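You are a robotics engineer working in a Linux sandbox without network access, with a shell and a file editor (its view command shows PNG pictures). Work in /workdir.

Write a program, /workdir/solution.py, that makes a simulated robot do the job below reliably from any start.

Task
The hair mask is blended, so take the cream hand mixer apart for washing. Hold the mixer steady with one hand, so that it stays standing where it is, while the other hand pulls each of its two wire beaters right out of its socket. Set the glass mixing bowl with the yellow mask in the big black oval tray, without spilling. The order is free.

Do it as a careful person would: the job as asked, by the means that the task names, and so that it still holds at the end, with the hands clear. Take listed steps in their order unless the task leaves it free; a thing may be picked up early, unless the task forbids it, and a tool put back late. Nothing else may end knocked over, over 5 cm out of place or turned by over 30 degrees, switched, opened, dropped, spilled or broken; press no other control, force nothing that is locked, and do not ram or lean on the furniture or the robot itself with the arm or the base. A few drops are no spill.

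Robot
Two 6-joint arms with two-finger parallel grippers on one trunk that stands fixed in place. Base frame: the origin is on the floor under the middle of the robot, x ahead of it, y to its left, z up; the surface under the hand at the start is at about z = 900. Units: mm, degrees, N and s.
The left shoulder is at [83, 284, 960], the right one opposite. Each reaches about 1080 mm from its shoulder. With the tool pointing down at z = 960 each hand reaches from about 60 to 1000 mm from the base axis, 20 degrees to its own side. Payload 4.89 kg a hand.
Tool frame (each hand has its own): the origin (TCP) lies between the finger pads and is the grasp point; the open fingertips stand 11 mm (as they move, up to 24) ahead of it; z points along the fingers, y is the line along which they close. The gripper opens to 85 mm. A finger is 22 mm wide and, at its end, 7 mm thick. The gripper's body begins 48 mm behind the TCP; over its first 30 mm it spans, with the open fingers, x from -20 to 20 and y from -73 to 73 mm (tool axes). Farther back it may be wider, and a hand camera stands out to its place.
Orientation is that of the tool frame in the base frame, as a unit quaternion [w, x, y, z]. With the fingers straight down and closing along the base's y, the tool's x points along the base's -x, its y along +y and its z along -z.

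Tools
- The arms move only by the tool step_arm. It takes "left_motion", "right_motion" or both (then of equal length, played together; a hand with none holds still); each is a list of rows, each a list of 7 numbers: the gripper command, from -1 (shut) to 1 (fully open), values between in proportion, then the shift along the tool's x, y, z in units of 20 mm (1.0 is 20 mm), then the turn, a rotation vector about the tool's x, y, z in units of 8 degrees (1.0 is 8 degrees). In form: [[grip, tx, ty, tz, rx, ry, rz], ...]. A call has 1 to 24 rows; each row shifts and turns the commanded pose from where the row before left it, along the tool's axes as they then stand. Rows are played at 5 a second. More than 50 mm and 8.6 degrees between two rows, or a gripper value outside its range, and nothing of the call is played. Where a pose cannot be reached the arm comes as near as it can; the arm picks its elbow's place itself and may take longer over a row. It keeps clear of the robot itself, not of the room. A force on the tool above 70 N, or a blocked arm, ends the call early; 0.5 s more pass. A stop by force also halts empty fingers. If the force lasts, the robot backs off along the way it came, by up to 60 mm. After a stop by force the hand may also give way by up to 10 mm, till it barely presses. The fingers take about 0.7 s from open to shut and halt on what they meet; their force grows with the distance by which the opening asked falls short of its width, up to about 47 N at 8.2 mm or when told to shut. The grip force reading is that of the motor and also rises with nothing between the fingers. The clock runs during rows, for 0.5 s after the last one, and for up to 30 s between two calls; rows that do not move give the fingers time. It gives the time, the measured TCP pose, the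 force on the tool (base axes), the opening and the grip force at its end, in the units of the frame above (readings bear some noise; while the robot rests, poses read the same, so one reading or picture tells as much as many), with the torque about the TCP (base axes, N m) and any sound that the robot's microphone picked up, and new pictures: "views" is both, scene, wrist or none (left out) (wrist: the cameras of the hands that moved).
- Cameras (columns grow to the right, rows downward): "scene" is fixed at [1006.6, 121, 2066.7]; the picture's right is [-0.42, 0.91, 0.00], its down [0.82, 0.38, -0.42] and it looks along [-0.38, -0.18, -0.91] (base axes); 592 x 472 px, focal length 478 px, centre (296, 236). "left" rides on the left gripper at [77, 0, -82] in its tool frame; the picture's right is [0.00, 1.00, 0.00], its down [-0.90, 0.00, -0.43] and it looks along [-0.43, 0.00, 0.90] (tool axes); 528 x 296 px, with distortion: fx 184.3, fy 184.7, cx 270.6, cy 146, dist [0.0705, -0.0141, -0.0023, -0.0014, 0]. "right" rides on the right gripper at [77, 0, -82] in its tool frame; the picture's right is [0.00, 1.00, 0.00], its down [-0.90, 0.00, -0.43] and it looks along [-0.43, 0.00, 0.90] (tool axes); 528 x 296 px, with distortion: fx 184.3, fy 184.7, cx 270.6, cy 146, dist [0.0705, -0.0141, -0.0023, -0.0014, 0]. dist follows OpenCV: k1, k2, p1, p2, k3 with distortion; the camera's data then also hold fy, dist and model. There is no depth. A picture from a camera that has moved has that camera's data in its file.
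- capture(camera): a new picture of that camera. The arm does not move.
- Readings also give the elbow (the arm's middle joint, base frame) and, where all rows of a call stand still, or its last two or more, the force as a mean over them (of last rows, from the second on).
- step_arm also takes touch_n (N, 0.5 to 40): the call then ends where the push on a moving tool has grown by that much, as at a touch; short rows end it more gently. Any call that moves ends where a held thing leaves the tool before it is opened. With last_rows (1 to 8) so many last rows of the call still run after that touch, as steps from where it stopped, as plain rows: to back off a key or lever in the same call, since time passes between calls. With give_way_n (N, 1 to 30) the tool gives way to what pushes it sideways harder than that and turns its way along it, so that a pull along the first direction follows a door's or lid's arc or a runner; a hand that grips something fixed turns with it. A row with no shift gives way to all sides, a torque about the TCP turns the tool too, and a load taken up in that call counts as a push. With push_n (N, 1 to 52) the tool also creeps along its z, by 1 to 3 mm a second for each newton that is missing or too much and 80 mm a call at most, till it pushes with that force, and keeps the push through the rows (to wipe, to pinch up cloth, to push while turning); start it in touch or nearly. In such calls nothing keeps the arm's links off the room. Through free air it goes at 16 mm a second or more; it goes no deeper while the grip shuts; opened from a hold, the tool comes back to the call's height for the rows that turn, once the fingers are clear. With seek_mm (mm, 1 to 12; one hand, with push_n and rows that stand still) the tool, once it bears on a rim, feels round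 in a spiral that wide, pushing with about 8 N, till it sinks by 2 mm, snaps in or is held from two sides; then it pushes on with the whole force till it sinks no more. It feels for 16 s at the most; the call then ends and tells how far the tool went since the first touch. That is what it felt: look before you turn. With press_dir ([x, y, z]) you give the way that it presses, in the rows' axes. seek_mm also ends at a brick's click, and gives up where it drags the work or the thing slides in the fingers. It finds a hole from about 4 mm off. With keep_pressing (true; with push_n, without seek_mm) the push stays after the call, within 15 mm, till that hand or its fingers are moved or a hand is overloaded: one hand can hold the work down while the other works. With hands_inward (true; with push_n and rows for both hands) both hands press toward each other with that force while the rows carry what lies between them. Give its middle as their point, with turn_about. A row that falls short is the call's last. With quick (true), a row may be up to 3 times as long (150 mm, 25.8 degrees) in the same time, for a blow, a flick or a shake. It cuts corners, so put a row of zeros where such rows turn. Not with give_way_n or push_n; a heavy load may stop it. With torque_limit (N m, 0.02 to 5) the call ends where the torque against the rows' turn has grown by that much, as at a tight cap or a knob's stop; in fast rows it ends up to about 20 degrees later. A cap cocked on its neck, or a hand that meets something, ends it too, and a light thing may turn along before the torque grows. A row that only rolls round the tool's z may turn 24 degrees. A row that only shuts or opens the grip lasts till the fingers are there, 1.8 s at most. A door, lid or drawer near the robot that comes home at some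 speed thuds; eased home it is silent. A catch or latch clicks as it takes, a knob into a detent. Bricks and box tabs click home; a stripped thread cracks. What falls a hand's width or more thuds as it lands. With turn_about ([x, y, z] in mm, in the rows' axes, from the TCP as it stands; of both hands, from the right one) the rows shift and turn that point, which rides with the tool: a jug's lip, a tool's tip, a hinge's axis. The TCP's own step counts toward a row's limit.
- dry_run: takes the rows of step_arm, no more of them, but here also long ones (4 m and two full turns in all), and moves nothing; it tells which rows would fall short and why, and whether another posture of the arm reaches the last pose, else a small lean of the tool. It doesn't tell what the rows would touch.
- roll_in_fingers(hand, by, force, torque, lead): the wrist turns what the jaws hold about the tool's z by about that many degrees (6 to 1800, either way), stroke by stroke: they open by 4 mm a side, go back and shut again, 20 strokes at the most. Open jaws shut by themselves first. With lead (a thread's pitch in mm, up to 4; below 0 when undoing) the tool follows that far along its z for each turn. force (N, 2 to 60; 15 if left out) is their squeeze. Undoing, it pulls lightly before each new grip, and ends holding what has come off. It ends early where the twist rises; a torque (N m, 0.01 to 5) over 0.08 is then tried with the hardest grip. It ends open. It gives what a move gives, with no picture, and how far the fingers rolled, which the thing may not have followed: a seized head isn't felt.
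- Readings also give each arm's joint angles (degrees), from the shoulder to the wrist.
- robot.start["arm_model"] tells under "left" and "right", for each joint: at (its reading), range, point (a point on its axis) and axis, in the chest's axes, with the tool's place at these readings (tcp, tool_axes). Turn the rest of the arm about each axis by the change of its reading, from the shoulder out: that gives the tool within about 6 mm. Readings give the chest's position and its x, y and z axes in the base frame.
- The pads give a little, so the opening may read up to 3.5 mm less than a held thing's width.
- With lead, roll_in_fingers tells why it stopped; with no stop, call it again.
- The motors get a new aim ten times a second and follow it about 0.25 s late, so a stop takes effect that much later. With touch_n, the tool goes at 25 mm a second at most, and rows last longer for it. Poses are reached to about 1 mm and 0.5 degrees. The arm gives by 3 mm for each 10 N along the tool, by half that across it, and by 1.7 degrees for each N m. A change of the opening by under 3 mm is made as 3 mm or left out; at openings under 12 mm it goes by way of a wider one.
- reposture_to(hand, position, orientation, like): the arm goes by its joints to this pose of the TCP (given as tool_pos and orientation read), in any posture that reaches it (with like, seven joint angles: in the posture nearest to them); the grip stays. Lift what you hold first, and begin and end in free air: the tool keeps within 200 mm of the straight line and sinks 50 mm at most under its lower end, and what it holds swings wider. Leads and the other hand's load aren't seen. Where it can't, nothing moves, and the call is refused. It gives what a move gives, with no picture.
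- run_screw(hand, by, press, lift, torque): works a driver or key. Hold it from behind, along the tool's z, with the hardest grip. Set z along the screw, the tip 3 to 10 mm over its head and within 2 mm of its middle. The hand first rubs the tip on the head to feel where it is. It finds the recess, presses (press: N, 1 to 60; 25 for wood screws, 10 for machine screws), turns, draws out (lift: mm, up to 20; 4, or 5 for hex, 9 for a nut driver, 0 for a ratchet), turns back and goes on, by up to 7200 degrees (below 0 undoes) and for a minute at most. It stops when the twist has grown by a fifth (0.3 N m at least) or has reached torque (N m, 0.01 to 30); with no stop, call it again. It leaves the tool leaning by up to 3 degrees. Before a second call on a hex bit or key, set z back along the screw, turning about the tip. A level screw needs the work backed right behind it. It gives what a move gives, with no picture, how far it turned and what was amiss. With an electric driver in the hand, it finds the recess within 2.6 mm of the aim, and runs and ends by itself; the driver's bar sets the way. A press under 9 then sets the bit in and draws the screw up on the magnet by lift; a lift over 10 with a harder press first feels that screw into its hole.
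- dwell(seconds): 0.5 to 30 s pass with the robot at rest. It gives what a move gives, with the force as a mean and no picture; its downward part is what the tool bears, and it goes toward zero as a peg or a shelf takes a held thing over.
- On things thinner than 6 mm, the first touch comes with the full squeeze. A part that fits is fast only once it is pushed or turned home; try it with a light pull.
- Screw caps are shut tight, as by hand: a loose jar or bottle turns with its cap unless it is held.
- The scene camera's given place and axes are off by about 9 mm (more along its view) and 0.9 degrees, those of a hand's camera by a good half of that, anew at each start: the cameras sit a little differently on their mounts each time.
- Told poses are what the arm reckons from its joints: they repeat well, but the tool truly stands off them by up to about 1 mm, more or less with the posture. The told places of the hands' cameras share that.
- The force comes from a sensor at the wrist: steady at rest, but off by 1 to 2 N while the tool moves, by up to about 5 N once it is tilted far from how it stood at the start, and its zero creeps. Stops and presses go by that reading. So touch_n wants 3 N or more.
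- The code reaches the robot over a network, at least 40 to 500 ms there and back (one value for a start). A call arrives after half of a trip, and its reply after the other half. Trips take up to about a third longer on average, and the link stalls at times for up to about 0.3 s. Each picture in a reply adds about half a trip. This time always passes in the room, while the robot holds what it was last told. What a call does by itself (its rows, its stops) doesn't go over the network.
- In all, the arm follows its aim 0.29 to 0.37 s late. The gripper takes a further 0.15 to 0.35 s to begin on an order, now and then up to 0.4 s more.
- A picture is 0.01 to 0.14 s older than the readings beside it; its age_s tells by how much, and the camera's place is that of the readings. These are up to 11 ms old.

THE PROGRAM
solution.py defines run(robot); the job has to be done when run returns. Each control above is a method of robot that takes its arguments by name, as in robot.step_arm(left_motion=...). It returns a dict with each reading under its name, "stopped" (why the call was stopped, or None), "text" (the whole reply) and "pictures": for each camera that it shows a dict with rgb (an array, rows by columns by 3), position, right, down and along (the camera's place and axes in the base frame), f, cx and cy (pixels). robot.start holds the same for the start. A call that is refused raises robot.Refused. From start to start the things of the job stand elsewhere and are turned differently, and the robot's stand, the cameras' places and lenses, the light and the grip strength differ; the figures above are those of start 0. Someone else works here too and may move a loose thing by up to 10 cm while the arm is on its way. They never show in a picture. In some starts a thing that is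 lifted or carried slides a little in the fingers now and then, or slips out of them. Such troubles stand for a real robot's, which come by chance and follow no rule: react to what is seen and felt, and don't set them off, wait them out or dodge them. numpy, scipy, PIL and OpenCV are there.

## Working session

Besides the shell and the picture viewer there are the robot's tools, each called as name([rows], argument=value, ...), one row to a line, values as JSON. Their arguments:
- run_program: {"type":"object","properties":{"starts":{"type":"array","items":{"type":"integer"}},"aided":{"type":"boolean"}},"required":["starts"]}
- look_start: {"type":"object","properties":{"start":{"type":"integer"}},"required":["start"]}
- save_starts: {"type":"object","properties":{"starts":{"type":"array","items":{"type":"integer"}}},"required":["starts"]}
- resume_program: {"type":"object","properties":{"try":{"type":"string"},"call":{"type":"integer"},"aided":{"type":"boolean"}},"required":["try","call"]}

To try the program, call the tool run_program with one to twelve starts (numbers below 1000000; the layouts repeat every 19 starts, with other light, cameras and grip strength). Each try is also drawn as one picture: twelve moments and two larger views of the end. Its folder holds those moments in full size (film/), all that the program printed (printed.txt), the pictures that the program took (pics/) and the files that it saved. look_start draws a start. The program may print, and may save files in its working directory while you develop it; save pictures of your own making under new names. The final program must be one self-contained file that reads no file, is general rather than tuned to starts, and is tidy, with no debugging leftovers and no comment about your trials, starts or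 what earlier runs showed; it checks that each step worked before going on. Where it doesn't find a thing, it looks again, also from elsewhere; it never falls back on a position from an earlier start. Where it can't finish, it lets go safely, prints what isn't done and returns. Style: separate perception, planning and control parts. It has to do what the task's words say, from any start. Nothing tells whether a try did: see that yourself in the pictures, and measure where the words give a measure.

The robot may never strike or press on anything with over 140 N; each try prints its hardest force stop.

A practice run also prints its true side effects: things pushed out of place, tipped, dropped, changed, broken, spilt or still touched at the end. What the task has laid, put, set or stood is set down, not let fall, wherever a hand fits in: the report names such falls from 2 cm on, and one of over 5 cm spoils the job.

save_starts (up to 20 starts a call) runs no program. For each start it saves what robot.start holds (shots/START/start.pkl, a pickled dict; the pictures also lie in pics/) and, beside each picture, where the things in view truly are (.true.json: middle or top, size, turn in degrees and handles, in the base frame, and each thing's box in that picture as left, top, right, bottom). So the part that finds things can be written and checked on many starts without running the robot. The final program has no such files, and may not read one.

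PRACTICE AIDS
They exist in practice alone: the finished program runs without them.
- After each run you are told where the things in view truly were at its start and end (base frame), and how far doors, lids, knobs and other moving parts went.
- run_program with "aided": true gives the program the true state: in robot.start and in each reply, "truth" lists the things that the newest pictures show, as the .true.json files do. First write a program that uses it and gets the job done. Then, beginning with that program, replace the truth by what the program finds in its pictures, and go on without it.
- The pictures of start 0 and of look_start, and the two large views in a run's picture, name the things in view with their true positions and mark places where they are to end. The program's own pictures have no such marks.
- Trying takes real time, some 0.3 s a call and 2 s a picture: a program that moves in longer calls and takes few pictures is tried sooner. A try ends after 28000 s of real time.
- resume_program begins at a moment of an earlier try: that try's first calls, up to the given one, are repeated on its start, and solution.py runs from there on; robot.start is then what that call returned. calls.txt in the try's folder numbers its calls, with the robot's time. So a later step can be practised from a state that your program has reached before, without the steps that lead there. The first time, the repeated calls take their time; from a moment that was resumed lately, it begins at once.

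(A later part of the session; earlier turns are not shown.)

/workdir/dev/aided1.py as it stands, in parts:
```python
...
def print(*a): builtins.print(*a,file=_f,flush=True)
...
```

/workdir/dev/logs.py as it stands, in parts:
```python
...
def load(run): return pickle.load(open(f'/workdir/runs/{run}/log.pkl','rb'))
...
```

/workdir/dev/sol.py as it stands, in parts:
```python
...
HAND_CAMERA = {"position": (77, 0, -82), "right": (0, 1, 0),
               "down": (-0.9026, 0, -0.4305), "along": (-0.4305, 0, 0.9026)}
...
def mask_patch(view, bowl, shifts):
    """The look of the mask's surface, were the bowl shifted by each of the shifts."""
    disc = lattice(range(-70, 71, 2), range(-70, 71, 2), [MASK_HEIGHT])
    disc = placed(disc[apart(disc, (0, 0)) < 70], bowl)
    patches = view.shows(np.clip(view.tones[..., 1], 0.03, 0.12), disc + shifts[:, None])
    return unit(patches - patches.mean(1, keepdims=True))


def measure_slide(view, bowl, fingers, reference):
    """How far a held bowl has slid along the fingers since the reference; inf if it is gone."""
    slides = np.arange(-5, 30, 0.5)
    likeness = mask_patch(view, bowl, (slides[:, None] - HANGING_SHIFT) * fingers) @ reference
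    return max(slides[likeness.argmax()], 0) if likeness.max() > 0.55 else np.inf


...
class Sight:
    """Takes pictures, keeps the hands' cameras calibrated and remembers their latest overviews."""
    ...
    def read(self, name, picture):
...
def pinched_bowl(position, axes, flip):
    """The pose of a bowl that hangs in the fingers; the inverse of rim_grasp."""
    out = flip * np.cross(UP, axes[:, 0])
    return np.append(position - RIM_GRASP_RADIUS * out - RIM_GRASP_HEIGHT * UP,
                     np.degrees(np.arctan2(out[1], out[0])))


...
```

run_program(starts=[212,213,214,215,216,217,218,219,220,221,222,223], aided=false)

```text
start 212: the program ran to its end; ended at 175 s after 92 calls; force stops 0; side effects: none; picture: runs/019_start212/film.png
truly, at the start (base frame, mm): hand mixer middle [604.0, 167.0, 988.0], turned -88.0 degrees; left mixer spindle middle [574.0, 217.0, 1051.0], turned to -0.0 degrees (shut 0.0, open 360.0); glass mixing bowl middle [662.0, 339.0, 937.0], turned -172.0 degrees; black tray top [808.0, -324.0, 904.0], turned -28.0 degrees; left beater middle [574.0, 292.0, 1051.0], turned 90.0 degrees; right beater middle [617.0, 292.0, 1051.0], turned 90.0 degrees; green lid of the storage pot middle [605.0, 535.0, 962.0], turned -84.0 degrees; mixer eject button middle [595.0, 103.0, 1044.0], slid to -0.0 (shut 0.0, open 7.0); mixer speed slider middle [592.0, 101.0, 1001.0], slid to -0.0 (shut 0.0, open 24.0); white storage pot middle [605.0, 535.0, 933.0], turned -84.0 degrees; brown lid of the conditioner jar middle [840.0, 423.0, 987.0], turned 120.0 degrees; jar of deep conditioner middle [840.0, 423.0, 945.0], turned 120.0 degrees; spoon middle [635.0, 705.0, 909.0], turned -82.0 degrees
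truly, at the end (base frame, mm): hand mixer middle [603.0, 169.0, 988.0], turned -91.0 degrees; left mixer spindle middle [573.0, 219.0, 1051.0], turned to -0.0 degrees (shut 0.0, open 360.0); right mixer spindle middle [616.0, 218.0, 1051.0], turned to 0.0 degrees (shut 0.0, open 360.0); glass mixing bowl middle [811.0, -327.0, 941.0], turned -133.0 degrees; black tray top [808.0, -324.0, 904.0], turned -28.0 degrees; right beater middle [450.0, 574.0, 912.0], turned -162.0 degrees; green lid of the storage pot middle [605.0, 535.0, 962.0], turned -84.0 degrees; left beater middle [374.0, 513.0, 912.0], turned -18.0 degrees; white storage pot middle [605.0, 535.0, 933.0], turned -84.0 degrees; spoon middle [635.0, 705.0, 909.0], turned -82.0 degrees; silicone spatula middle [568.0, 810.0, 906.0], turned -87.0 degrees; comb middle [360.0, -310.0, 902.0], turned -95.0 degrees
truly, parts that move: left mixer spindle turns from 0 (shut) to 360 (open) degrees: -0 at the start, -0 to -0 on the way, -0 at the end; mixer eject button slides from 0 (shut) to 7 (open) mm: -0 at the start, -0 to -0 on the way, -0 at the end; mixer speed slider slides from 0 (shut) to 24 (open) mm: -0 at the start, -0 to -0 on the way, -0 at the end; right mixer spindle turns from 0 (shut) to 360 (open) degrees: 0 at the start, 0 to 0 on the way, 0 at the end; microwave door turns from 0 (shut) to 100 (open) degrees: 0 at the start, 0 to 0 on the way, 0 at the end

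start 213: the program ran to its end; ended at 156 s after 90 calls; force stops 0; side effects: none; picture: runs/019_start213/film.png
truly, at the start (base frame, mm): hand mixer middle [554.0, 167.0, 988.0], turned -88.0 degrees; glass mixing bowl middle [546.0, 357.0, 937.0], turned 8.0 degrees; black tray top [758.0, -324.0, 904.0], turned -28.0 degrees; left beater middle [524.0, 292.0, 1051.0], turned 90.0 degrees; right beater middle [567.0, 292.0, 1051.0], turned 90.0 degrees; mixer eject button middle [545.0, 103.0, 1044.0], slid to -0.0 (shut 0.0, open 7.0); mixer speed slider middle [542.0, 101.0, 1001.0], slid to -0.0 (shut 0.0, open 24.0); green lid of the storage pot middle [555.0, 535.0, 962.0], turned -84.0 degrees; white storage pot middle [555.0, 535.0, 933.0], turned -84.0 degrees; brown lid of the conditioner jar middle [790.0, 423.0, 987.0], turned 120.0 degrees
truly, at the end (base frame, mm): hand mixer middle [554.0, 169.0, 988.0], turned -89.0 degrees; left mixer spindle middle [523.0, 219.0, 1051.0], turned to -0.0 degrees (shut 0.0, open 360.0); right mixer spindle middle [566.0, 219.0, 1051.0], turned to 0.0 degrees (shut 0.0, open 360.0); glass mixing bowl middle [772.0, -321.0, 941.0], turned -21.0 degrees; black tray top [758.0, -324.0, 904.0], turned -28.0 degrees; green lid of the storage pot middle [555.0, 535.0, 962.0], turned -84.0 degrees; right beater middle [397.0, 583.0, 912.0], turned -160.0 degrees; left beater middle [325.0, 521.0, 912.0], turned -18.0 degrees; white storage pot middle [555.0, 535.0, 933.0], turned -84.0 degrees; spoon middle [585.0, 705.0, 909.0], turned -82.0 degrees; silicone spatula middle [518.0, 810.0, 906.0], turned -87.0 degrees; comb middle [310.0, -310.0, 902.0], turned -95.0 degrees
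truly, parts that move: mixer eject button slides from 0 (shut) to 7 (open) mm: -0 at the start, -0 to -0 on the way, -0 at the end; mixer speed slider slides from 0 (shut) to 24 (open) mm: -0 at the start, -0 to -0 on the way, -0 at the end; left mixer spindle turns from 0 (shut) to 360 (open) degrees: -0 at the start, -0 to -0 on the way, -0 at the end; right mixer spindle turns from 0 (shut) to 360 (open) degrees: 0 at the start, 0 to 0 on the way, 0 at the end

start 214: the program ran to its end; ended at 183 s after 111 calls; force stops 0; side effects: none; picture: runs/019_start214/film.png
truly, at the start (base frame, mm): hand mixer middle [604.0, 117.0, 988.0], turned -88.0 degrees; left mixer spindle middle [574.0, 167.0, 1051.0], turned to -0.0 degrees (shut 0.0, open 360.0); right mixer spindle middle [617.0, 167.0, 1051.0], turned to 0.0 degrees (shut 0.0, open 360.0); glass mixing bowl middle [654.0, 310.0, 937.0], turned 172.0 degrees; black tray top [808.0, -374.0, 904.0], turned -28.0 degrees; left beater middle [574.0, 242.0, 1051.0], turned 90.0 degrees; right beater middle [617.0, 242.0, 1051.0], turned 90.0 degrees; green lid of the storage pot middle [605.0, 485.0, 962.0], turned -84.0 degrees; white storage pot middle [605.0, 485.0, 933.0], turned -84.0 degrees; mixer eject button middle [595.0, 53.0, 1044.0], slid to -0.0 (shut 0.0, open 7.0); mixer speed slider middle [592.0, 51.0, 1001.0], slid to -0.0 (shut 0.0, open 24.0); spoon middle [635.0, 655.0, 909.0], turned -82.0 degrees; brown lid of the conditioner jar middle [840.0, 373.0, 987.0], turned 120.0 degrees; jar of deep conditioner middle [840.0, 373.0, 945.0], turned 120.0 degrees; silicone spatula middle [568.0, 760.0, 906.0], turned -87.0 degrees; measuring jug middle [815.0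, 675.0, 972.0], turned -125.0 degrees
truly, at the end (base frame, mm): hand mixer middle [604.0, 119.0, 988.0], turned -89.0 degrees; left mixer spindle middle [573.0, 169.0, 1051.0], turned to -0.1 degrees (shut 0.0, open 360.0); right mixer spindle middle [616.0, 169.0, 1051.0], turned to 0.1 degrees (shut 0.0, open 360.0); glass mixing bowl middle [813.0, -378.0, 941.0], turned -172.0 degrees; black tray top [808.0, -374.0, 904.0], turned -28.0 degrees; right beater middle [446.0, 525.0, 912.0], turned -160.0 degrees; green lid of the storage pot middle [605.0, 485.0, 962.0], turned -84.0 degrees; left beater middle [373.0, 464.0, 912.0], turned -20.0 degrees; white storage pot middle [605.0, 485.0, 933.0], turned -84.0 degrees; silicone spatula middle [568.0, 760.0, 906.0], turned -87.0 degrees; spoon middle [635.0, 655.0, 909.0], turned -82.0 degrees; comb middle [360.0, -360.0, 902.0], turned -95.0 degrees
truly, parts that move: left mixer spindle turns from 0 (shut) to 360 (open) degrees: -0 at the start, -0.1 to -0 on the way, -0.1 at the end; right mixer spindle turns from 0 (shut) to 360 (open) degrees: 0 at the start, 0 to 0.1 on the way, 0.1 at the end; mixer eject button slides from 0 (shut) to 7 (open) mm: -0 at the start, -0 to -0 on the way, -0 at the end; mixer speed slider slides from 0 (shut) to 24 (open) mm: -0 at the start, -0 to -0 on the way, -0 at the end; top right kitchen unit drawer slides from 0 (shut) to 475 (open) mm: 0 at the start, 0 to 0 on the way, 0 at the end; microwave door turns from 0 (shut) to 100 (open) degrees: 0 at the start, 0 to 0 on the way, 0 at the end

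start 215: the program ran to its end; ended at 190 s after 114 calls; force stops 0; side effects: none; picture: runs/019_start215/film.png
truly, at the start (base frame, mm): hand mixer middle [554.0, 167.0, 988.0], turned -88.0 degrees; left mixer spindle middle [524.0, 217.0, 1051.0], turned to -0.0 degrees (shut 0.0, open 360.0); glass mixing bowl middle [622.0, 348.0, 937.0], turned 92.0 degrees; black tray top [758.0, -324.0, 904.0], turned -28.0 degrees; left beater middle [524.0, 292.0, 1051.0], turned 90.0 degrees; right beater middle [567.0, 292.0, 1051.0], turned 90.0 degrees; mixer eject button middle [545.0, 103.0, 1044.0], slid to -0.0 (shut 0.0, open 7.0); mixer speed slider middle [542.0, 101.0, 1001.0], slid to -0.0 (shut 0.0, open 24.0); green lid of the storage pot middle [555.0, 535.0, 962.0], turned -84.0 degrees; white storage pot middle [555.0, 535.0, 933.0], turned -84.0 degrees
truly, at the end (base frame, mm): hand mixer middle [557.0, 168.0, 988.0], turned -89.0 degrees; glass mixing bowl middle [769.0, -332.0, 941.0], turned 141.0 degrees; black tray top [758.0, -324.0, 904.0], turned -28.0 degrees; green lid of the storage pot middle [555.0, 535.0, 962.0], turned -84.0 degrees; right beater middle [400.0, 586.0, 912.0], turned -162.0 degrees; left beater middle [325.0, 513.0, 912.0], turned -17.0 degrees; white storage pot middle [555.0, 535.0, 933.0], turned -84.0 degrees; spoon middle [585.0, 705.0, 909.0], turned -82.0 degrees; silicone spatula middle [518.0, 810.0, 906.0], turned -87.0 degrees
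truly, parts that move: left mixer spindle turns from 0 (shut) to 360 (open) degrees: -0 at the start, -0 to -0 on the way, -0 at the end; mixer eject button slides from 0 (shut) to 7 (open) mm: -0 at the start, -0 to -0 on the way, -0 at the end; mixer speed slider slides from 0 (shut) to 24 (open) mm: -0 at the start, -0 to -0 on the way, -0 at the end; right mixer spindle turns from 0 (shut) to 360 (open) degrees: 0 at the start, 0 to 0 on the way, 0 at the end; top right kitchen unit drawer slides from 0 (shut) to 475 (open) mm: 0 at the start, 0 to 0 on the way, 0 at the end; microwave door turns from 0 (shut) to 100 (open) degrees: 0 at the start, 0 to 0 on the way, 0 at the end

start 216: the program ran to its end; ended at 150 s after 92 calls; force stops 0; side effects: none; picture: runs/019_start216/film.png
truly, at the start (base frame, mm): hand mixer middle [554.0, 167.0, 988.0], turned -88.0 degrees; left mixer spindle middle [524.0, 217.0, 1051.0], turned to -0.0 degrees (shut 0.0, open 360.0); glass mixing bowl middle [623.0, 351.0, 937.0], turned -87.0 degrees; black tray top [758.0, -324.0, 904.0], turned -28.0 degrees; left beater middle [524.0, 292.0, 1051.0], turned 90.0 degrees; right beater middle [567.0, 292.0, 1051.0], turned 90.0 degrees; mixer eject button middle [545.0, 103.0, 1044.0], slid to -0.0 (shut 0.0, open 7.0); mixer speed slider middle [542.0, 101.0, 1001.0], slid to -0.0 (shut 0.0, open 24.0); green lid of the storage pot middle [555.0, 535.0, 962.0], turned -84.0 degrees; white storage pot middle [555.0, 535.0, 933.0], turned -84.0 degrees
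truly, at the end (base frame, mm): hand mixer middle [553.0, 167.0, 988.0], turned -90.0 degrees; left mixer spindle middle [523.0, 218.0, 1051.0], turned to -0.0 degrees (shut 0.0, open 360.0); right mixer spindle middle [566.0, 217.0, 1051.0], turned to 0.0 degrees (shut 0.0, open 360.0); glass mixing bowl middle [745.0, -310.0, 941.0], turned -46.0 degrees; black tray top [758.0, -324.0, 904.0], turned -28.0 degrees; green lid of the storage pot middle [555.0, 535.0, 962.0], turned -84.0 degrees; right beater middle [397.0, 573.0, 912.0], turned -161.0 degrees; left beater middle [325.0, 511.0, 912.0], turned -19.0 degrees; white storage pot middle [555.0, 535.0, 933.0], turned -84.0 degrees; spoon middle [585.0, 705.0, 909.0], turned -82.0 degrees; silicone spatula middle [518.0, 810.0, 906.0], turned -87.0 degrees; comb middle [310.0, -310.0, 902.0], turned -95.0 degrees
truly, parts that move: left mixer spindle turns from 0 (shut) to 360 (open) degrees: -0 at the start, -0 to -0 on the way, -0 at the end; mixer eject button slides from 0 (shut) to 7 (open) mm: -0 at the start, -0 to -0 on the way, -0 at the end; mixer speed slider slides from 0 (shut) to 24 (open) mm: -0 at the start, -0 to -0 on the way, -0 at the end; right mixer spindle turns from 0 (shut) to 360 (open) degrees: 0 at the start, 0 to 0 on the way, 0 at the end; microwave door turns from 0 (shut) to 100 (open) degrees: 0 at the start, 0 to 0 on the way, 0 at the end

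start 217: the program ran to its end; ended at 156 s after 92 calls; force stops 0; side effects: none; picture: runs/019_start217/film.png
truly, at the start (base frame, mm): hand mixer middle [554.0, 167.0, 988.0], turned -88.0 degrees; left mixer spindle middle [524.0, 217.0, 1051.0], turned to -0.0 degrees (shut 0.0, open 360.0); right mixer spindle middle [567.0, 217.0, 1051.0], turned to 0.0 degrees (shut 0.0, open 360.0); glass mixing bowl middle [629.0, 342.0, 937.0], turned -94.0 degrees; black tray top [758.0, -324.0, 904.0], turned -28.0 degrees; left beater middle [524.0, 292.0, 1051.0], turned 90.0 degrees; right beater middle [567.0, 292.0, 1051.0], turned 90.0 degrees; mixer eject button middle [545.0, 103.0, 1044.0], slid to -0.0 (shut 0.0, open 7.0); mixer speed slider middle [542.0, 101.0, 1001.0], slid to -0.0 (shut 0.0, open 24.0); green lid of the storage pot middle [555.0, 535.0, 962.0], turned -84.0 degrees; white storage pot middle [555.0, 535.0, 933.0], turned -84.0 degrees; brown lid of the conditioner jar middle [790.0, 423.0, 987.0], turned 120.0 degrees; spoon middle [585.0, 705.0, 909.0], turned -82.0 degrees; jar of deep conditioner middle [790.0, 423.0, 945.0], turned 120.0 degrees; comb middle [310.0, -310.0, 902.0], turned -95.0 degrees
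truly, at the end (base frame, mm): hand mixer middle [554.0, 168.0, 988.0], turned -90.0 degrees; left mixer spindle middle [524.0, 218.0, 1051.0], turned to 0.0 degrees (shut 0.0, open 360.0); right mixer spindle middle [567.0, 218.0, 1051.0], turned to -0.0 degrees (shut 0.0, open 360.0); glass mixing bowl middle [768.0, -307.0, 941.0], turned -54.0 degrees; black tray top [758.0, -324.0, 904.0], turned -28.0 degrees; green lid of the storage pot middle [555.0, 535.0, 962.0], turned -84.0 degrees; right beater middle [400.0, 575.0, 912.0], turned -160.0 degrees; left beater middle [321.0, 515.0, 912.0], turned -19.0 degrees; white storage pot middle [555.0, 535.0, 933.0], turned -84.0 degrees; spoon middle [585.0, 705.0, 909.0], turned -82.0 degrees; silicone spatula middle [518.0, 810.0, 906.0], turned -87.0 degrees; comb middle [310.0, -310.0, 902.0], turned -95.0 degrees
truly, parts that move: left mixer spindle turns from 0 (shut) to 360 (open) degrees: -0 at the start, -0 to -0 on the way, 0 at the end; right mixer spindle turns from 0 (shut) to 360 (open) degrees: 0 at the start, 0 to 0 on the way, -0 at the end; mixer eject button slides from 0 (shut) to 7 (open) mm: -0 at the start, -0 to -0 on the way, -0 at the end; mixer speed slider slides from 0 (shut) to 24 (open) mm: -0 at the start, -0 to -0 on the way, -0 at the end; microwave door turns from 0 (shut) to 100 (open) degrees: 0 at the start, 0 to 0 on the way, 0 at the end

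start 218: the program ran to its end; ended at 145 s after 90 calls; force stops 0; side effects: none; picture: runs/019_start218/film.png
truly, at the start (base frame, mm): hand mixer middle [554.0, 167.0, 988.0], turned -88.0 degrees; glass mixing bowl middle [554.0, 356.0, 937.0], turned 163.0 degrees; black tray top [758.0, -324.0, 904.0], turned -28.0 degrees; left beater middle [524.0, 292.0, 1051.0], turned 90.0 degrees; right beater middle [567.0, 292.0, 1051.0], turned 90.0 degrees; mixer eject button middle [545.0, 103.0, 1044.0], slid to -0.0 (shut 0.0, open 7.0); mixer speed slider middle [542.0, 101.0, 1001.0], slid to -0.0 (shut 0.0, open 24.0); green lid of the storage pot middle [555.0, 535.0, 962.0], turned -84.0 degrees; white storage pot middle [555.0, 535.0, 933.0], turned -84.0 degrees; comb middle [310.0, -310.0, 902.0], turned -95.0 degrees; brown lid of the conditioner jar middle [790.0, 423.0, 987.0], turned 120.0 degrees
truly, at the end (base frame, mm): hand mixer middle [553.0, 167.0, 988.0], turned -89.0 degrees; left mixer spindle middle [523.0, 217.0, 1051.0], turned to -0.0 degrees (shut 0.0, open 360.0); right mixer spindle middle [566.0, 217.0, 1051.0], turned to 0.0 degrees (shut 0.0, open 360.0); glass mixing bowl middle [773.0, -319.0, 941.0], turned -179.0 degrees; black tray top [758.0, -324.0, 904.0], turned -28.0 degrees; green lid of the storage pot middle [555.0, 535.0, 962.0], turned -84.0 degrees; right beater middle [398.0, 584.0, 912.0], turned -159.0 degrees; left beater middle [323.0, 524.0, 912.0], turned -18.0 degrees; white storage pot middle [555.0, 535.0, 933.0], turned -84.0 degrees; spoon middle [585.0, 705.0, 909.0], turned -82.0 degrees; silicone spatula middle [518.0, 810.0, 906.0], turned -87.0 degrees; comb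 middle [310.0, -310.0, 902.0], turned -95.0 degrees
truly, parts that move: mixer eject button slides from 0 (shut) to 7 (open) mm: -0 at the start, -0 to -0 on the way, -0 at the end; mixer speed slider slides from 0 (shut) to 24 (open) mm: -0 at the start, -0 to -0 on the way, -0 at the end; left mixer spindle turns from 0 (shut) to 360 (open) degrees: -0 at the start, -0 to -0 on the way, -0 at the end; right mixer spindle turns from 0 (shut) to 360 (open) degrees: 0 at the start, 0 to 0 on the way, 0 at the end; microwave door turns from 0 (shut) to 100 (open) degrees: 0 at the start, 0 to 0 on the way, 0 at the end

start 219: the program ran to its end; ended at 157 s after 90 calls; force stops 0; side effects: none; picture: runs/019_start219/film.png
truly, at the start (base frame, mm): hand mixer middle [554.0, 167.0, 988.0], turned -88.0 degrees; left mixer spindle middle [524.0, 217.0, 1051.0], turned to -0.0 degrees (shut 0.0, open 360.0); right mixer spindle middle [567.0, 217.0, 1051.0], turned to 0.0 degrees (shut 0.0, open 360.0); glass mixing bowl middle [591.0, 347.0, 937.0], turned -95.0 degrees; black tray top [758.0, -324.0, 904.0], turned -28.0 degrees; left beater middle [524.0, 292.0, 1051.0], turned 90.0 degrees; right beater middle [567.0, 292.0, 1051.0], turned 90.0 degrees; green lid of the storage pot middle [555.0, 535.0, 962.0], turned -84.0 degrees; mixer eject button middle [545.0, 103.0, 1044.0], slid to -0.0 (shut 0.0, open 7.0); white storage pot middle [555.0, 535.0, 933.0], turned -84.0 degrees; mixer speed slider middle [542.0, 101.0, 1001.0], slid to -0.0 (shut 0.0, open 24.0); brown lid of the conditioner jar middle [790.0, 423.0, 987.0], turned 120.0 degrees; jar of deep conditioner middle [790.0, 423.0, 945.0], turned 120.0 degrees
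truly, at the end (base frame, mm): hand mixer middle [554.0, 168.0, 988.0], turned -89.0 degrees; left mixer spindle middle [523.0, 218.0, 1051.0], turned to -0.0 degrees (shut 0.0, open 360.0); right mixer spindle middle [566.0, 218.0, 1051.0], turned to 0.0 degrees (shut 0.0, open 360.0); glass mixing bowl middle [764.0, -296.0, 941.0], turned -74.0 degrees; black tray top [758.0, -324.0, 904.0], turned -28.0 degrees; green lid of the storage pot middle [555.0, 535.0, 962.0], turned -84.0 degrees; right beater middle [385.0, 585.0, 912.0], turned -159.0 degrees; left beater middle [324.0, 513.0, 912.0], turned -18.0 degrees; white storage pot middle [555.0, 535.0, 933.0], turned -84.0 degrees; spoon middle [585.0, 705.0, 909.0], turned -82.0 degrees; silicone spatula middle [518.0, 810.0, 906.0], turned -87.0 degrees; comb middle [310.0, -310.0, 902.0], turned -95.0 degrees
truly, parts that move: left mixer spindle turns from 0 (shut) to 360 (open) degrees: -0 at the start, -0 to -0 on the way, -0 at the end; right mixer spindle turns from 0 (shut) to 360 (open) degrees: 0 at the start, 0 to 0 on the way, 0 at the end; mixer eject button slides from 0 (shut) to 7 (open) mm: -0 at the start, -0 to -0 on the way, -0 at the end; mixer speed slider slides from 0 (shut) to 24 (open) mm: -0 at the start, -0 to -0 on the way, -0 at the end; top right kitchen unit drawer slides from 0 (shut) to 475 (open) mm: 0 at the start, 0 to 0 on the way, 0 at the end; second right kitchen unit drawer slides from 0 (shut) to 475 (open) mm: 0 at the start, 0 to 0 on the way, 0 at the end; microwave door turns from 0 (shut) to 100 (open) degrees: 0 at the start, 0 to 0 on the way, 0 at the end

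start 220: the program ran to its end; ended at 142 s after 88 calls; force stops 0; side effects: none; picture: runs/019_start220/film.png
truly, at the start (base frame, mm): hand mixer middle [554.0, 117.0, 988.0], turned -88.0 degrees; left mixer spindle middle [524.0, 167.0, 1051.0], turned to -0.0 degrees (shut 0.0, open 360.0); right mixer spindle middle [567.0, 167.0, 1051.0], turned to 0.0 degrees (shut 0.0, open 360.0); glass mixing bowl middle [488.0, 330.0, 937.0], turned 87.0 degrees; black tray top [758.0, -374.0, 904.0], turned -28.0 degrees; mixer eject button middle [545.0, 53.0, 1044.0], slid to -0.0 (shut 0.0, open 7.0); left beater middle [524.0, 242.0, 1051.0], turned 90.0 degrees; right beater middle [567.0, 242.0, 1051.0], turned 90.0 degrees; mixer speed slider middle [542.0, 51.0, 1001.0], slid to -0.0 (shut 0.0, open 24.0); green lid of the storage pot middle [555.0, 485.0, 962.0], turned -84.0 degrees; white storage pot middle [555.0, 485.0, 933.0], turned -84.0 degrees; brown lid of the conditioner jar middle [790.0, 373.0, 987.0], turned 120.0 degrees; jar of deep conditioner middle [790.0, 373.0, 945.0], turned 120.0 degrees; spoon middle [585.0, 655.0, 909.0], turned -82.0 degrees; mixer cord middle [822.0, -17.0, 933.0]; comb middle [310.0, -360.0, 902.0], turned -95.0 degrees
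truly, at the end (base frame, mm): hand mixer middle [554.0, 117.0, 988.0], turned -89.0 degrees; left mixer spindle middle [523.0, 167.0, 1051.0], turned to -0.0 degrees (shut 0.0, open 360.0); glass mixing bowl middle [771.0, -359.0, 941.0], turned 89.0 degrees; black tray top [758.0, -374.0, 904.0], turned -28.0 degrees; green lid of the storage pot middle [555.0, 485.0, 962.0], turned -84.0 degrees; right beater middle [397.0, 534.0, 912.0], turned -161.0 degrees; white storage pot middle [555.0, 485.0, 933.0], turned -84.0 degrees; left beater middle [324.0, 463.0, 912.0], turned -19.0 degrees; spoon middle [585.0, 655.0, 909.0], turned -82.0 degrees; silicone spatula middle [518.0, 760.0, 906.0], turned -87.0 degrees; comb middle [310.0, -360.0, 902.0], turned -95.0 degrees
truly, parts that move: left mixer spindle turns from 0 (shut) to 360 (open) degrees: -0 at the start, -0 to -0 on the way, -0 at the end; right mixer spindle turns from 0 (shut) to 360 (open) degrees: 0 at the start, 0 to 0 on the way, 0 at the end; mixer eject button slides from 0 (shut) to 7 (open) mm: -0 at the start, -0 to -0 on the way, -0 at the end; mixer speed slider slides from 0 (shut) to 24 (open) mm: -0 at the start, -0 to -0 on the way, -0 at the end; microwave door turns from 0 (shut) to 100 (open) degrees: 0 at the start, 0 to 0 on the way, 0 at the end

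start 221: the program ran to its end; ended at 159 s after 90 calls; force stops 0; side effects: none; picture: runs/019_start221/film.png
truly, at the start (base frame, mm): hand mixer middle [554.0, 117.0, 988.0], turned -88.0 degrees; glass mixing bowl middle [553.0, 293.0, 937.0], turned 2.0 degrees; black tray top [758.0, -374.0, 904.0], turned -28.0 degrees; left beater middle [524.0, 242.0, 1051.0], turned 90.0 degrees; right beater middle [567.0, 242.0, 1051.0], turned 90.0 degrees; mixer eject button middle [545.0, 53.0, 1044.0], slid to -0.0 (shut 0.0, open 7.0); mixer speed slider middle [542.0, 51.0, 1001.0], slid to -0.0 (shut 0.0, open 24.0); green lid of the storage pot middle [555.0, 485.0, 962.0], turned -84.0 degrees; white storage pot middle [555.0, 485.0, 933.0], turned -84.0 degrees
truly, at the end (base frame, mm): hand mixer middle [553.0, 118.0, 988.0], turned -90.0 degrees; left mixer spindle middle [522.0, 168.0, 1051.0], turned to -0.0 degrees (shut 0.0, open 360.0); glass mixing bowl middle [763.0, -353.0, 941.0], turned -16.0 degrees; black tray top [758.0, -374.0, 904.0], turned -28.0 degrees; green lid of the storage pot middle [555.0, 485.0, 962.0], turned -84.0 degrees; right beater middle [405.0, 533.0, 912.0], turned -160.0 degrees; left beater middle [321.0, 464.0, 912.0], turned -19.0 degrees; white storage pot middle [555.0, 485.0, 933.0], turned -84.0 degrees; spoon middle [585.0, 655.0, 909.0], turned -82.0 degrees; silicone spatula middle [518.0, 760.0, 906.0], turned -87.0 degrees; comb middle [310.0, -360.0, 902.0], turned -95.0 degrees
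truly, parts that move: mixer eject button slides from 0 (shut) to 7 (open) mm: -0 at the start, -0 to -0 on the way, -0 at the end; mixer speed slider slides from 0 (shut) to 24 (open) mm: -0 at the start, -0 to -0 on the way, -0 at the end; left mixer spindle turns from 0 (shut) to 360 (open) degrees: -0 at the start, -0 to -0 on the way, -0 at the end; right mixer spindle turns from 0 (shut) to 360 (open) degrees: 0 at the start, 0 to 0 on the way, 0 at the end

start 222: the program ran to its end; ended at 187 s after 112 calls; force stops 0; side effects: none; picture: runs/019_start222/film.png
truly, at the start (base frame, mm): hand mixer middle [604.0, 167.0, 988.0], turned -88.0 degrees; glass mixing bowl middle [629.0, 358.0, 937.0], turned -87.0 degrees; black tray top [808.0, -324.0, 904.0], turned -28.0 degrees; mixer eject button middle [595.0, 103.0, 1044.0], slid to -0.0 (shut 0.0, open 7.0); left beater middle [574.0, 292.0, 1051.0], turned 90.0 degrees; mixer speed slider middle [592.0, 101.0, 1001.0], slid to -0.0 (shut 0.0, open 24.0); right beater middle [617.0, 292.0, 1051.0], turned 90.0 degrees; comb middle [360.0, -310.0, 902.0], turned -95.0 degrees; green lid of the storage pot middle [605.0, 535.0, 962.0], turned -84.0 degrees; white storage pot middle [605.0, 535.0, 933.0], turned -84.0 degrees
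truly, at the end (base frame, mm): hand mixer middle [603.0, 167.0, 988.0], turned -89.0 degrees; left mixer spindle middle [573.0, 217.0, 1051.0], turned to -0.0 degrees (shut 0.0, open 360.0); glass mixing bowl middle [809.0, -348.0, 941.0], turned -87.0 degrees; black tray top [808.0, -324.0, 904.0], turned -28.0 degrees; right beater middle [449.0, 573.0, 912.0], turned -163.0 degrees; green lid of the storage pot middle [605.0, 535.0, 962.0], turned -84.0 degrees; left beater middle [374.0, 513.0, 912.0], turned -17.0 degrees; white storage pot middle [605.0, 535.0, 933.0], turned -84.0 degrees; spoon middle [635.0, 705.0, 909.0], turned -82.0 degrees; silicone spatula middle [568.0, 810.0, 906.0], turned -87.0 degrees; comb middle [360.0, -310.0, 902.0], turned -95.0 degrees
truly, parts that move: mixer eject button slides from 0 (shut) to 7 (open) mm: -0 at the start, -0 to -0 on the way, -0 at the end; mixer speed slider slides from 0 (shut) to 24 (open) mm: -0 at the start, -0 to -0 on the way, -0 at the end; left mixer spindle turns from 0 (shut) to 360 (open) degrees: -0 at the start, -0 to -0 on the way, -0 at the end; right mixer spindle turns from 0 (shut) to 360 (open) degrees: 0 at the start, 0 to 0 on the way, 0 at the end; microwave door turns from 0 (shut) to 100 (open) degrees: 0 at the start, 0 to 0 on the way, 0 at the end

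start 223: the program ran to its end; ended at 169 s after 92 calls; force stops 0; side effects: none; picture: runs/019_start223/film.png
truly, at the start (base frame, mm): hand mixer middle [604.0, 167.0, 988.0], turned -88.0 degrees; glass mixing bowl middle [671.0, 370.0, 937.0], turned 102.0 degrees; black tray top [808.0, -324.0, 904.0], turned -28.0 degrees; left beater middle [574.0, 292.0, 1051.0], turned 90.0 degrees; right beater middle [617.0, 292.0, 1051.0], turned 90.0 degrees; mixer eject button middle [595.0, 103.0, 1044.0], slid to -0.0 (shut 0.0, open 7.0); mixer speed slider middle [592.0, 101.0, 1001.0], slid to -0.0 (shut 0.0, open 24.0); green lid of the storage pot middle [605.0, 535.0, 962.0], turned -84.0 degrees; white storage pot middle [605.0, 535.0, 933.0], turned -84.0 degrees; comb middle [360.0, -310.0, 902.0], turned -95.0 degrees
truly, at the end (base frame, mm): hand mixer middle [603.0, 167.0, 988.0], turned -89.0 degrees; left mixer spindle middle [573.0, 217.0, 1051.0], turned to -0.0 degrees (shut 0.0, open 360.0); right mixer spindle middle [616.0, 218.0, 1051.0], turned to 0.0 degrees (shut 0.0, open 360.0); glass mixing bowl middle [830.0, -289.0, 941.0], turned 82.0 degrees; black tray top [808.0, -324.0, 904.0], turned -28.0 degrees; right beater middle [449.0, 583.0, 912.0], turned -161.0 degrees; green lid of the storage pot middle [605.0, 535.0, 962.0], turned -84.0 degrees; left beater middle [373.0, 513.0, 912.0], turned -19.0 degrees; white storage pot middle [605.0, 535.0, 933.0], turned -84.0 degrees; spoon middle [635.0, 705.0, 909.0], turned -82.0 degrees; silicone spatula middle [568.0, 810.0, 906.0], turned -87.0 degrees; comb middle [360.0, -310.0, 902.0], turned -95.0 degrees
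truly, parts that move: mixer eject button slides from 0 (shut) to 7 (open) mm: -0 at the start, -0 to -0 on the way, -0 at the end; mixer speed slider slides from 0 (shut) to 24 (open) mm: -0 at the start, -0 to -0 on the way, -0 at the end; left mixer spindle turns from 0 (shut) to 360 (open) degrees: -0 at the start, -0 to -0 on the way, -0 at the end; right mixer spindle turns from 0 (shut) to 360 (open) degrees: 0 at the start, 0 to 0 on the way, 0 at the end
```

```bash
cd /workdir/runs; for r in 019_*; do echo "$r printed: [$(cat $r/printed.txt)] $(ls $r | tr '\n' ' ')"; done; sed -n '56,116p' 019_start215/calls.txt | cut -c1-200; ls 019_start215/pics | tr '\n' ' '
```

```text
019_start212 printed: [] calls.txt film film.png pics printed.txt solution.py 
019_start213 printed: [] calls.txt film film.png pics printed.txt solution.py 
019_start214 printed: [] calls.txt film film.png pics printed.txt solution.py 
019_start215 printed: [] calls.txt film film.png pics printed.txt solution.py 
019_start216 printed: [] calls.txt film film.png pics printed.txt solution.py 
019_start217 printed: [] calls.txt film film.png pics printed.txt solution.py 
019_start218 printed: [] calls.txt film film.png pics printed.txt solution.py 
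019_start219 printed: [] calls.txt film film.png pics printed.txt solution.py 
019_start220 printed: [] calls.txt film film.png pics printed.txt solution.py 
019_start221 printed: [] calls.txt film film.png pics printed.txt solution.py 
019_start222 printed: [] calls.txt film film.png pics printed.txt solution.py 
019_start223 printed: [] calls.txt film film.png pics printed.txt solution.py 
56 100.1 s step_arm
57 103.9 s step_arm
58 104.0 s capture
59 104.6 s dry_run
60 108.0 s step_arm
61 109.7 s step_arm
62 109.9 s capture
63 111.7 s step_arm
64 111.8 s capture
65 116.1 s step_arm
66 116.2 s capture
67 118.8 s step_arm
68 118.9 s capture
69 120.3 s step_arm
70 120.4 s capture
71 124.1 s step_arm
72 124.2 s capture
73 127.9 s step_arm
74 128.0 s capture
75 129.2 s step_arm
76 130.6 s step_arm
77 132.6 s step_arm
78 136.8 s step_arm
79 136.9 s capture
80 139.9 s step_arm
81 140.0 s capture
82 143.0 s step_arm
83 146.6 s step_arm
84 146.7 s capture
85 147.3 s dry_run
86 149.5 s step_arm
87 151.2 s step_arm
88 151.4 s capture
89 153.2 s step_arm
90 153.3 s capture
91 157.3 s step_arm
92 157.5 s capture
93 160.0 s step_arm
94 160.2 s capture
95 162.6 s step_arm
96 162.7 s capture
97 165.4 s step_arm
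98 165.5 s capture
99 167.8 s step_arm
100 167.9 s capture
101 168.1 s capture
102 172.4 s step_arm
103 172.6 s capture
104 174.6 s step_arm
105 174.7 s capture
106 177.2 s step_arm
107 178.6 s step_arm
108 180.7 s step_arm
109 183.3 s step_arm
110 183.4 s capture
111 186.4 s step_arm
112 186.5 s capture
113 189.6 s step_arm
114 189.7 s capture
000_left.json 000_left.png 000_right.json 000_right.png 000_scene.json 000_scene.png 001_scene.json 001_scene.png 002_scene.json 002_scene.png 003_scene.json 003_scene.png 005_right.json 005_right.png 007_left.json 007_left.png 010_right.json 010_right.png 020_left.json 020_left.png 036_left.json 036_left.png 039_left.json 039_left.png 056_left.json 056_left.png 062_right.json 062_right.png 065_scene.json 065_scene.png 067_left.json 067_left.png 069_left.json 069_left.png 073_right.json 073_right.png 078_right.json 078_right.png 080_right.json 080_right.png 083_right.json 083_right.png 085_right.json 085_right.png 087_right.json 087_right.png 090_right.json 090_right.png 092_right.json 092_right.png 098_scene.json 098_scene.png 100_left.json 100_left.png 104_right.json 104_right.png 108_right.json 108_right.png 110_right.json 110_right.png 113_right.json 113_right.png 115_right.json 115_right.png 117_right.json 117_right.png 119_right.json 119_right.png 122_right.json 122_right.png 123_scene.json 123_scene.png 125_right.json 125_right.png 127_right.json 127_right.png 133_scene.json 133_scene.png 135_right.json 135_right.png 137_scene.json 137_scene.png 
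```

View /workdir/runs/019_start215/film.png

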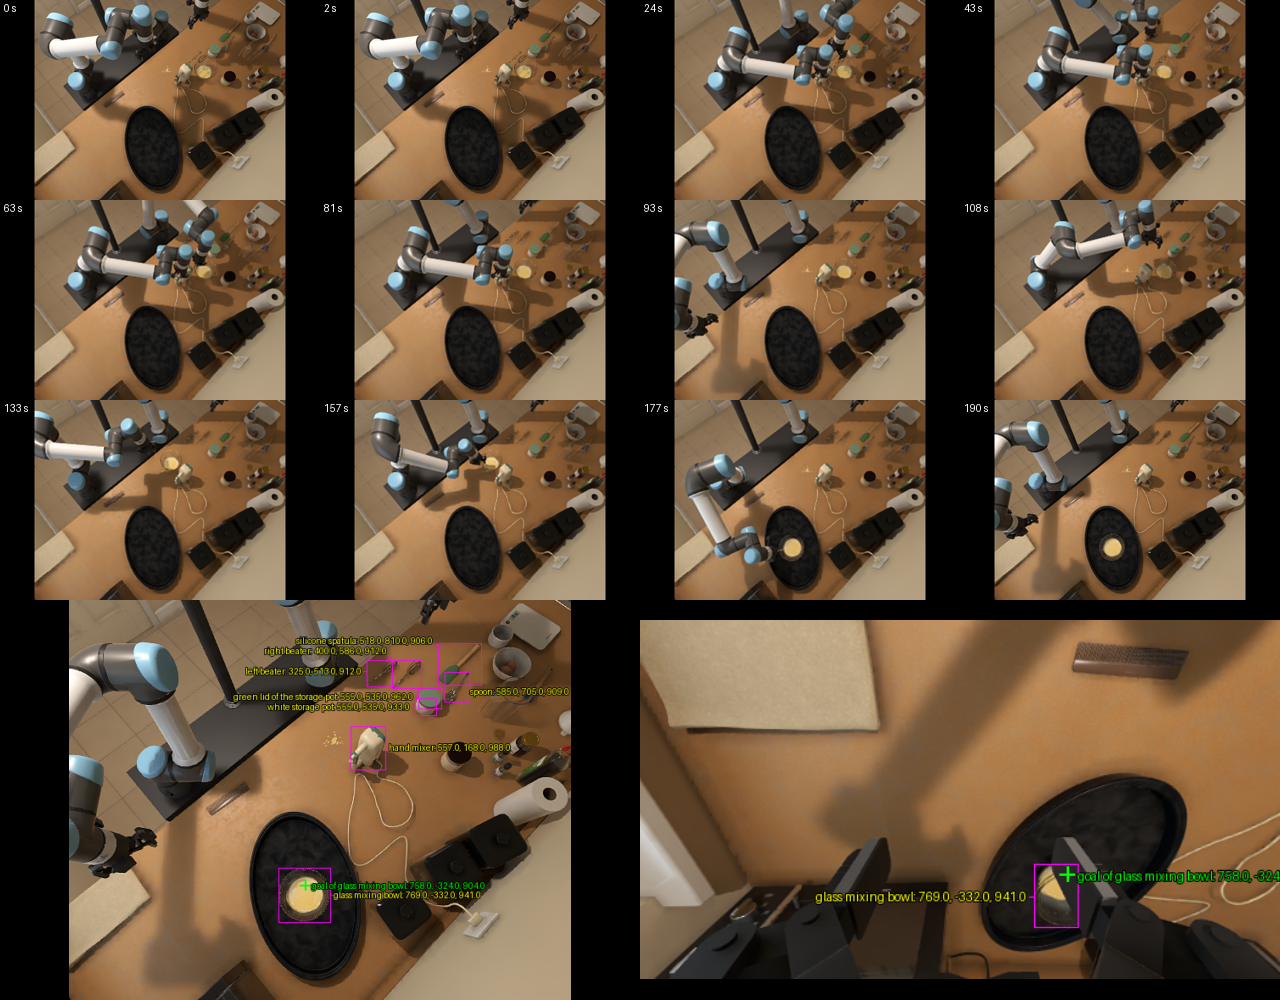

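View /workdir/runs/019_start223/film.png

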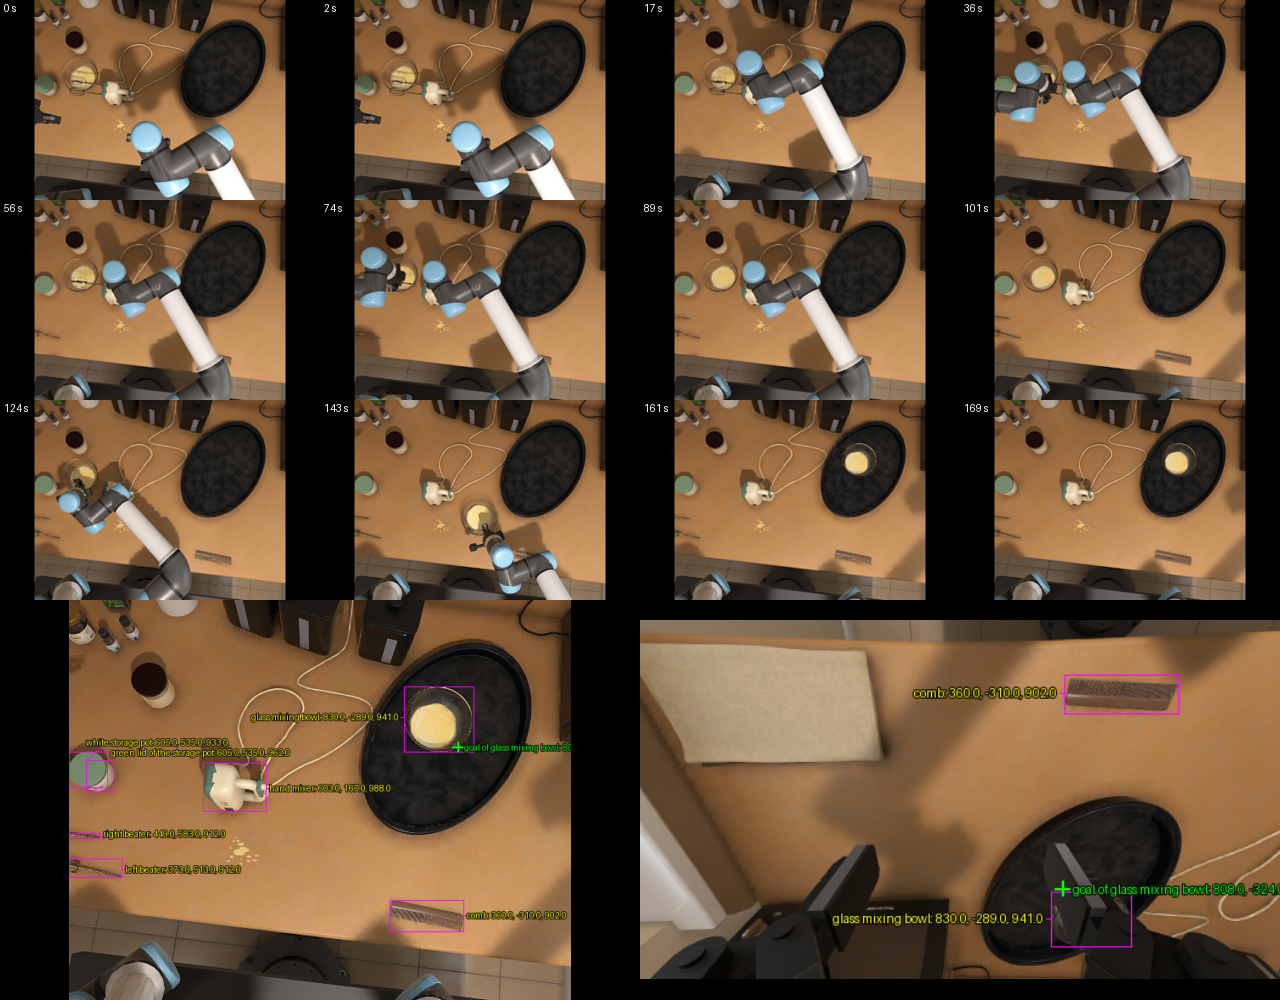

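```bash
cd /workdir/dev && cat /workdir/runs/019_start215/pics/083_right.json | head -c 700; echo; cat > t12.py <<'E'
import sys,glob,json,cv2,numpy as np,os
import sol as S
np.set_printoptions(precision=0,suppress=True)
def pic(f):
    d=json.load(open(f)); d['rgb']=cv2.imread(f[:-4]+'png')[...,::-1].copy(); return d
H=np.column_stack([S.HAND_CAMERA[k] for k in ('right','down','along')])
for r in sorted(sum([glob.glob('/workdir/runs/'+p) for p in sys.argv[1:]],[])):
    class R: start={'pictures':{n:pic(f'{r}/pics/000_{n}.json') for n in ('scene','left','right')}}
    w=[85]; sight=S.Sight(R,lambda h:w[0]); out=[]; n=0
    for f in sorted(glob.glob(r+'/pics/*_right.json'))[1:]:
        p=pic(f); ax=np.column_stack([p['right'],p['down'],p['along']])@H.T; tcp=np.array(p['position'])-ax@S.HAND_CAMERA['position']
        tilted=ax[2,2]>-0.96; w[0]=30 if tilted else 85
        v=sight.read('right',p)
        if not tilted: n=0; continue
        n+=1; hang=S.pinched_bowl(tcp,ax,1)
        if n==4: ref=S.mask_patch(v,hang,np.zeros((1,3)))[0]; out.append('|')
        if n>4: out.append('%.1f'%S.measure_slide(v,hang,ax[:,2],ref))
    print(os.path.basename(r),' '.join(out))
E
python t12.py '019_*'
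```

```text
{"position": [501.0, 404.8, 1041.3], "right": [0.9047, 0.1607, 0.3944], "down": [-0.0113, -0.9166, 0.3996], "along": [0.4258, -0.366, -0.8275], "f": 184.3, "cx": 270.6, "cy": 146.0, "fy": 184.7, "dist": [0.0705, -0.0141, -0.0023, -0.0014, 0], "model": "radial", "age_s": 0.047}
019_start212 | 0.0 1.0 1.0 1.0 1.5 0.5 0.0
019_start213 | 0.5 0.5 0.0 1.5 0.5 0.5 0.0
019_start214 | 0.0 2.0 5.5 13.0 | 0.0 0.0 0.0 0.0
019_start215 | 1.5 7.5 13.0 | 0.0 5.5 4.5 3.5 2.5
019_start216 | 1.5 1.5 3.0 2.0 2.5 2.0 1.0
019_start217 | 2.0 3.0 2.5 1.5 3.0 1.0 0.5
019_start218 | 0.0 0.0 1.0 0.0 0.5 0.0 0.0
019_start219 | 0.0 0.0 0.5 1.0 1.0 0.0 0.0
019_start220 | 0.0 0.5 0.0 1.0 0.0 0.0
019_start221 | 1.0 1.0 2.0 2.0 1.0 1.5 1.0
019_start222 | 1.0 9.5 | 1.0 1.0 2.0 2.0 3.5 2.0
019_start223 | 0.5 0.5 1.0 1.5 1.5 0.5 0.5
```

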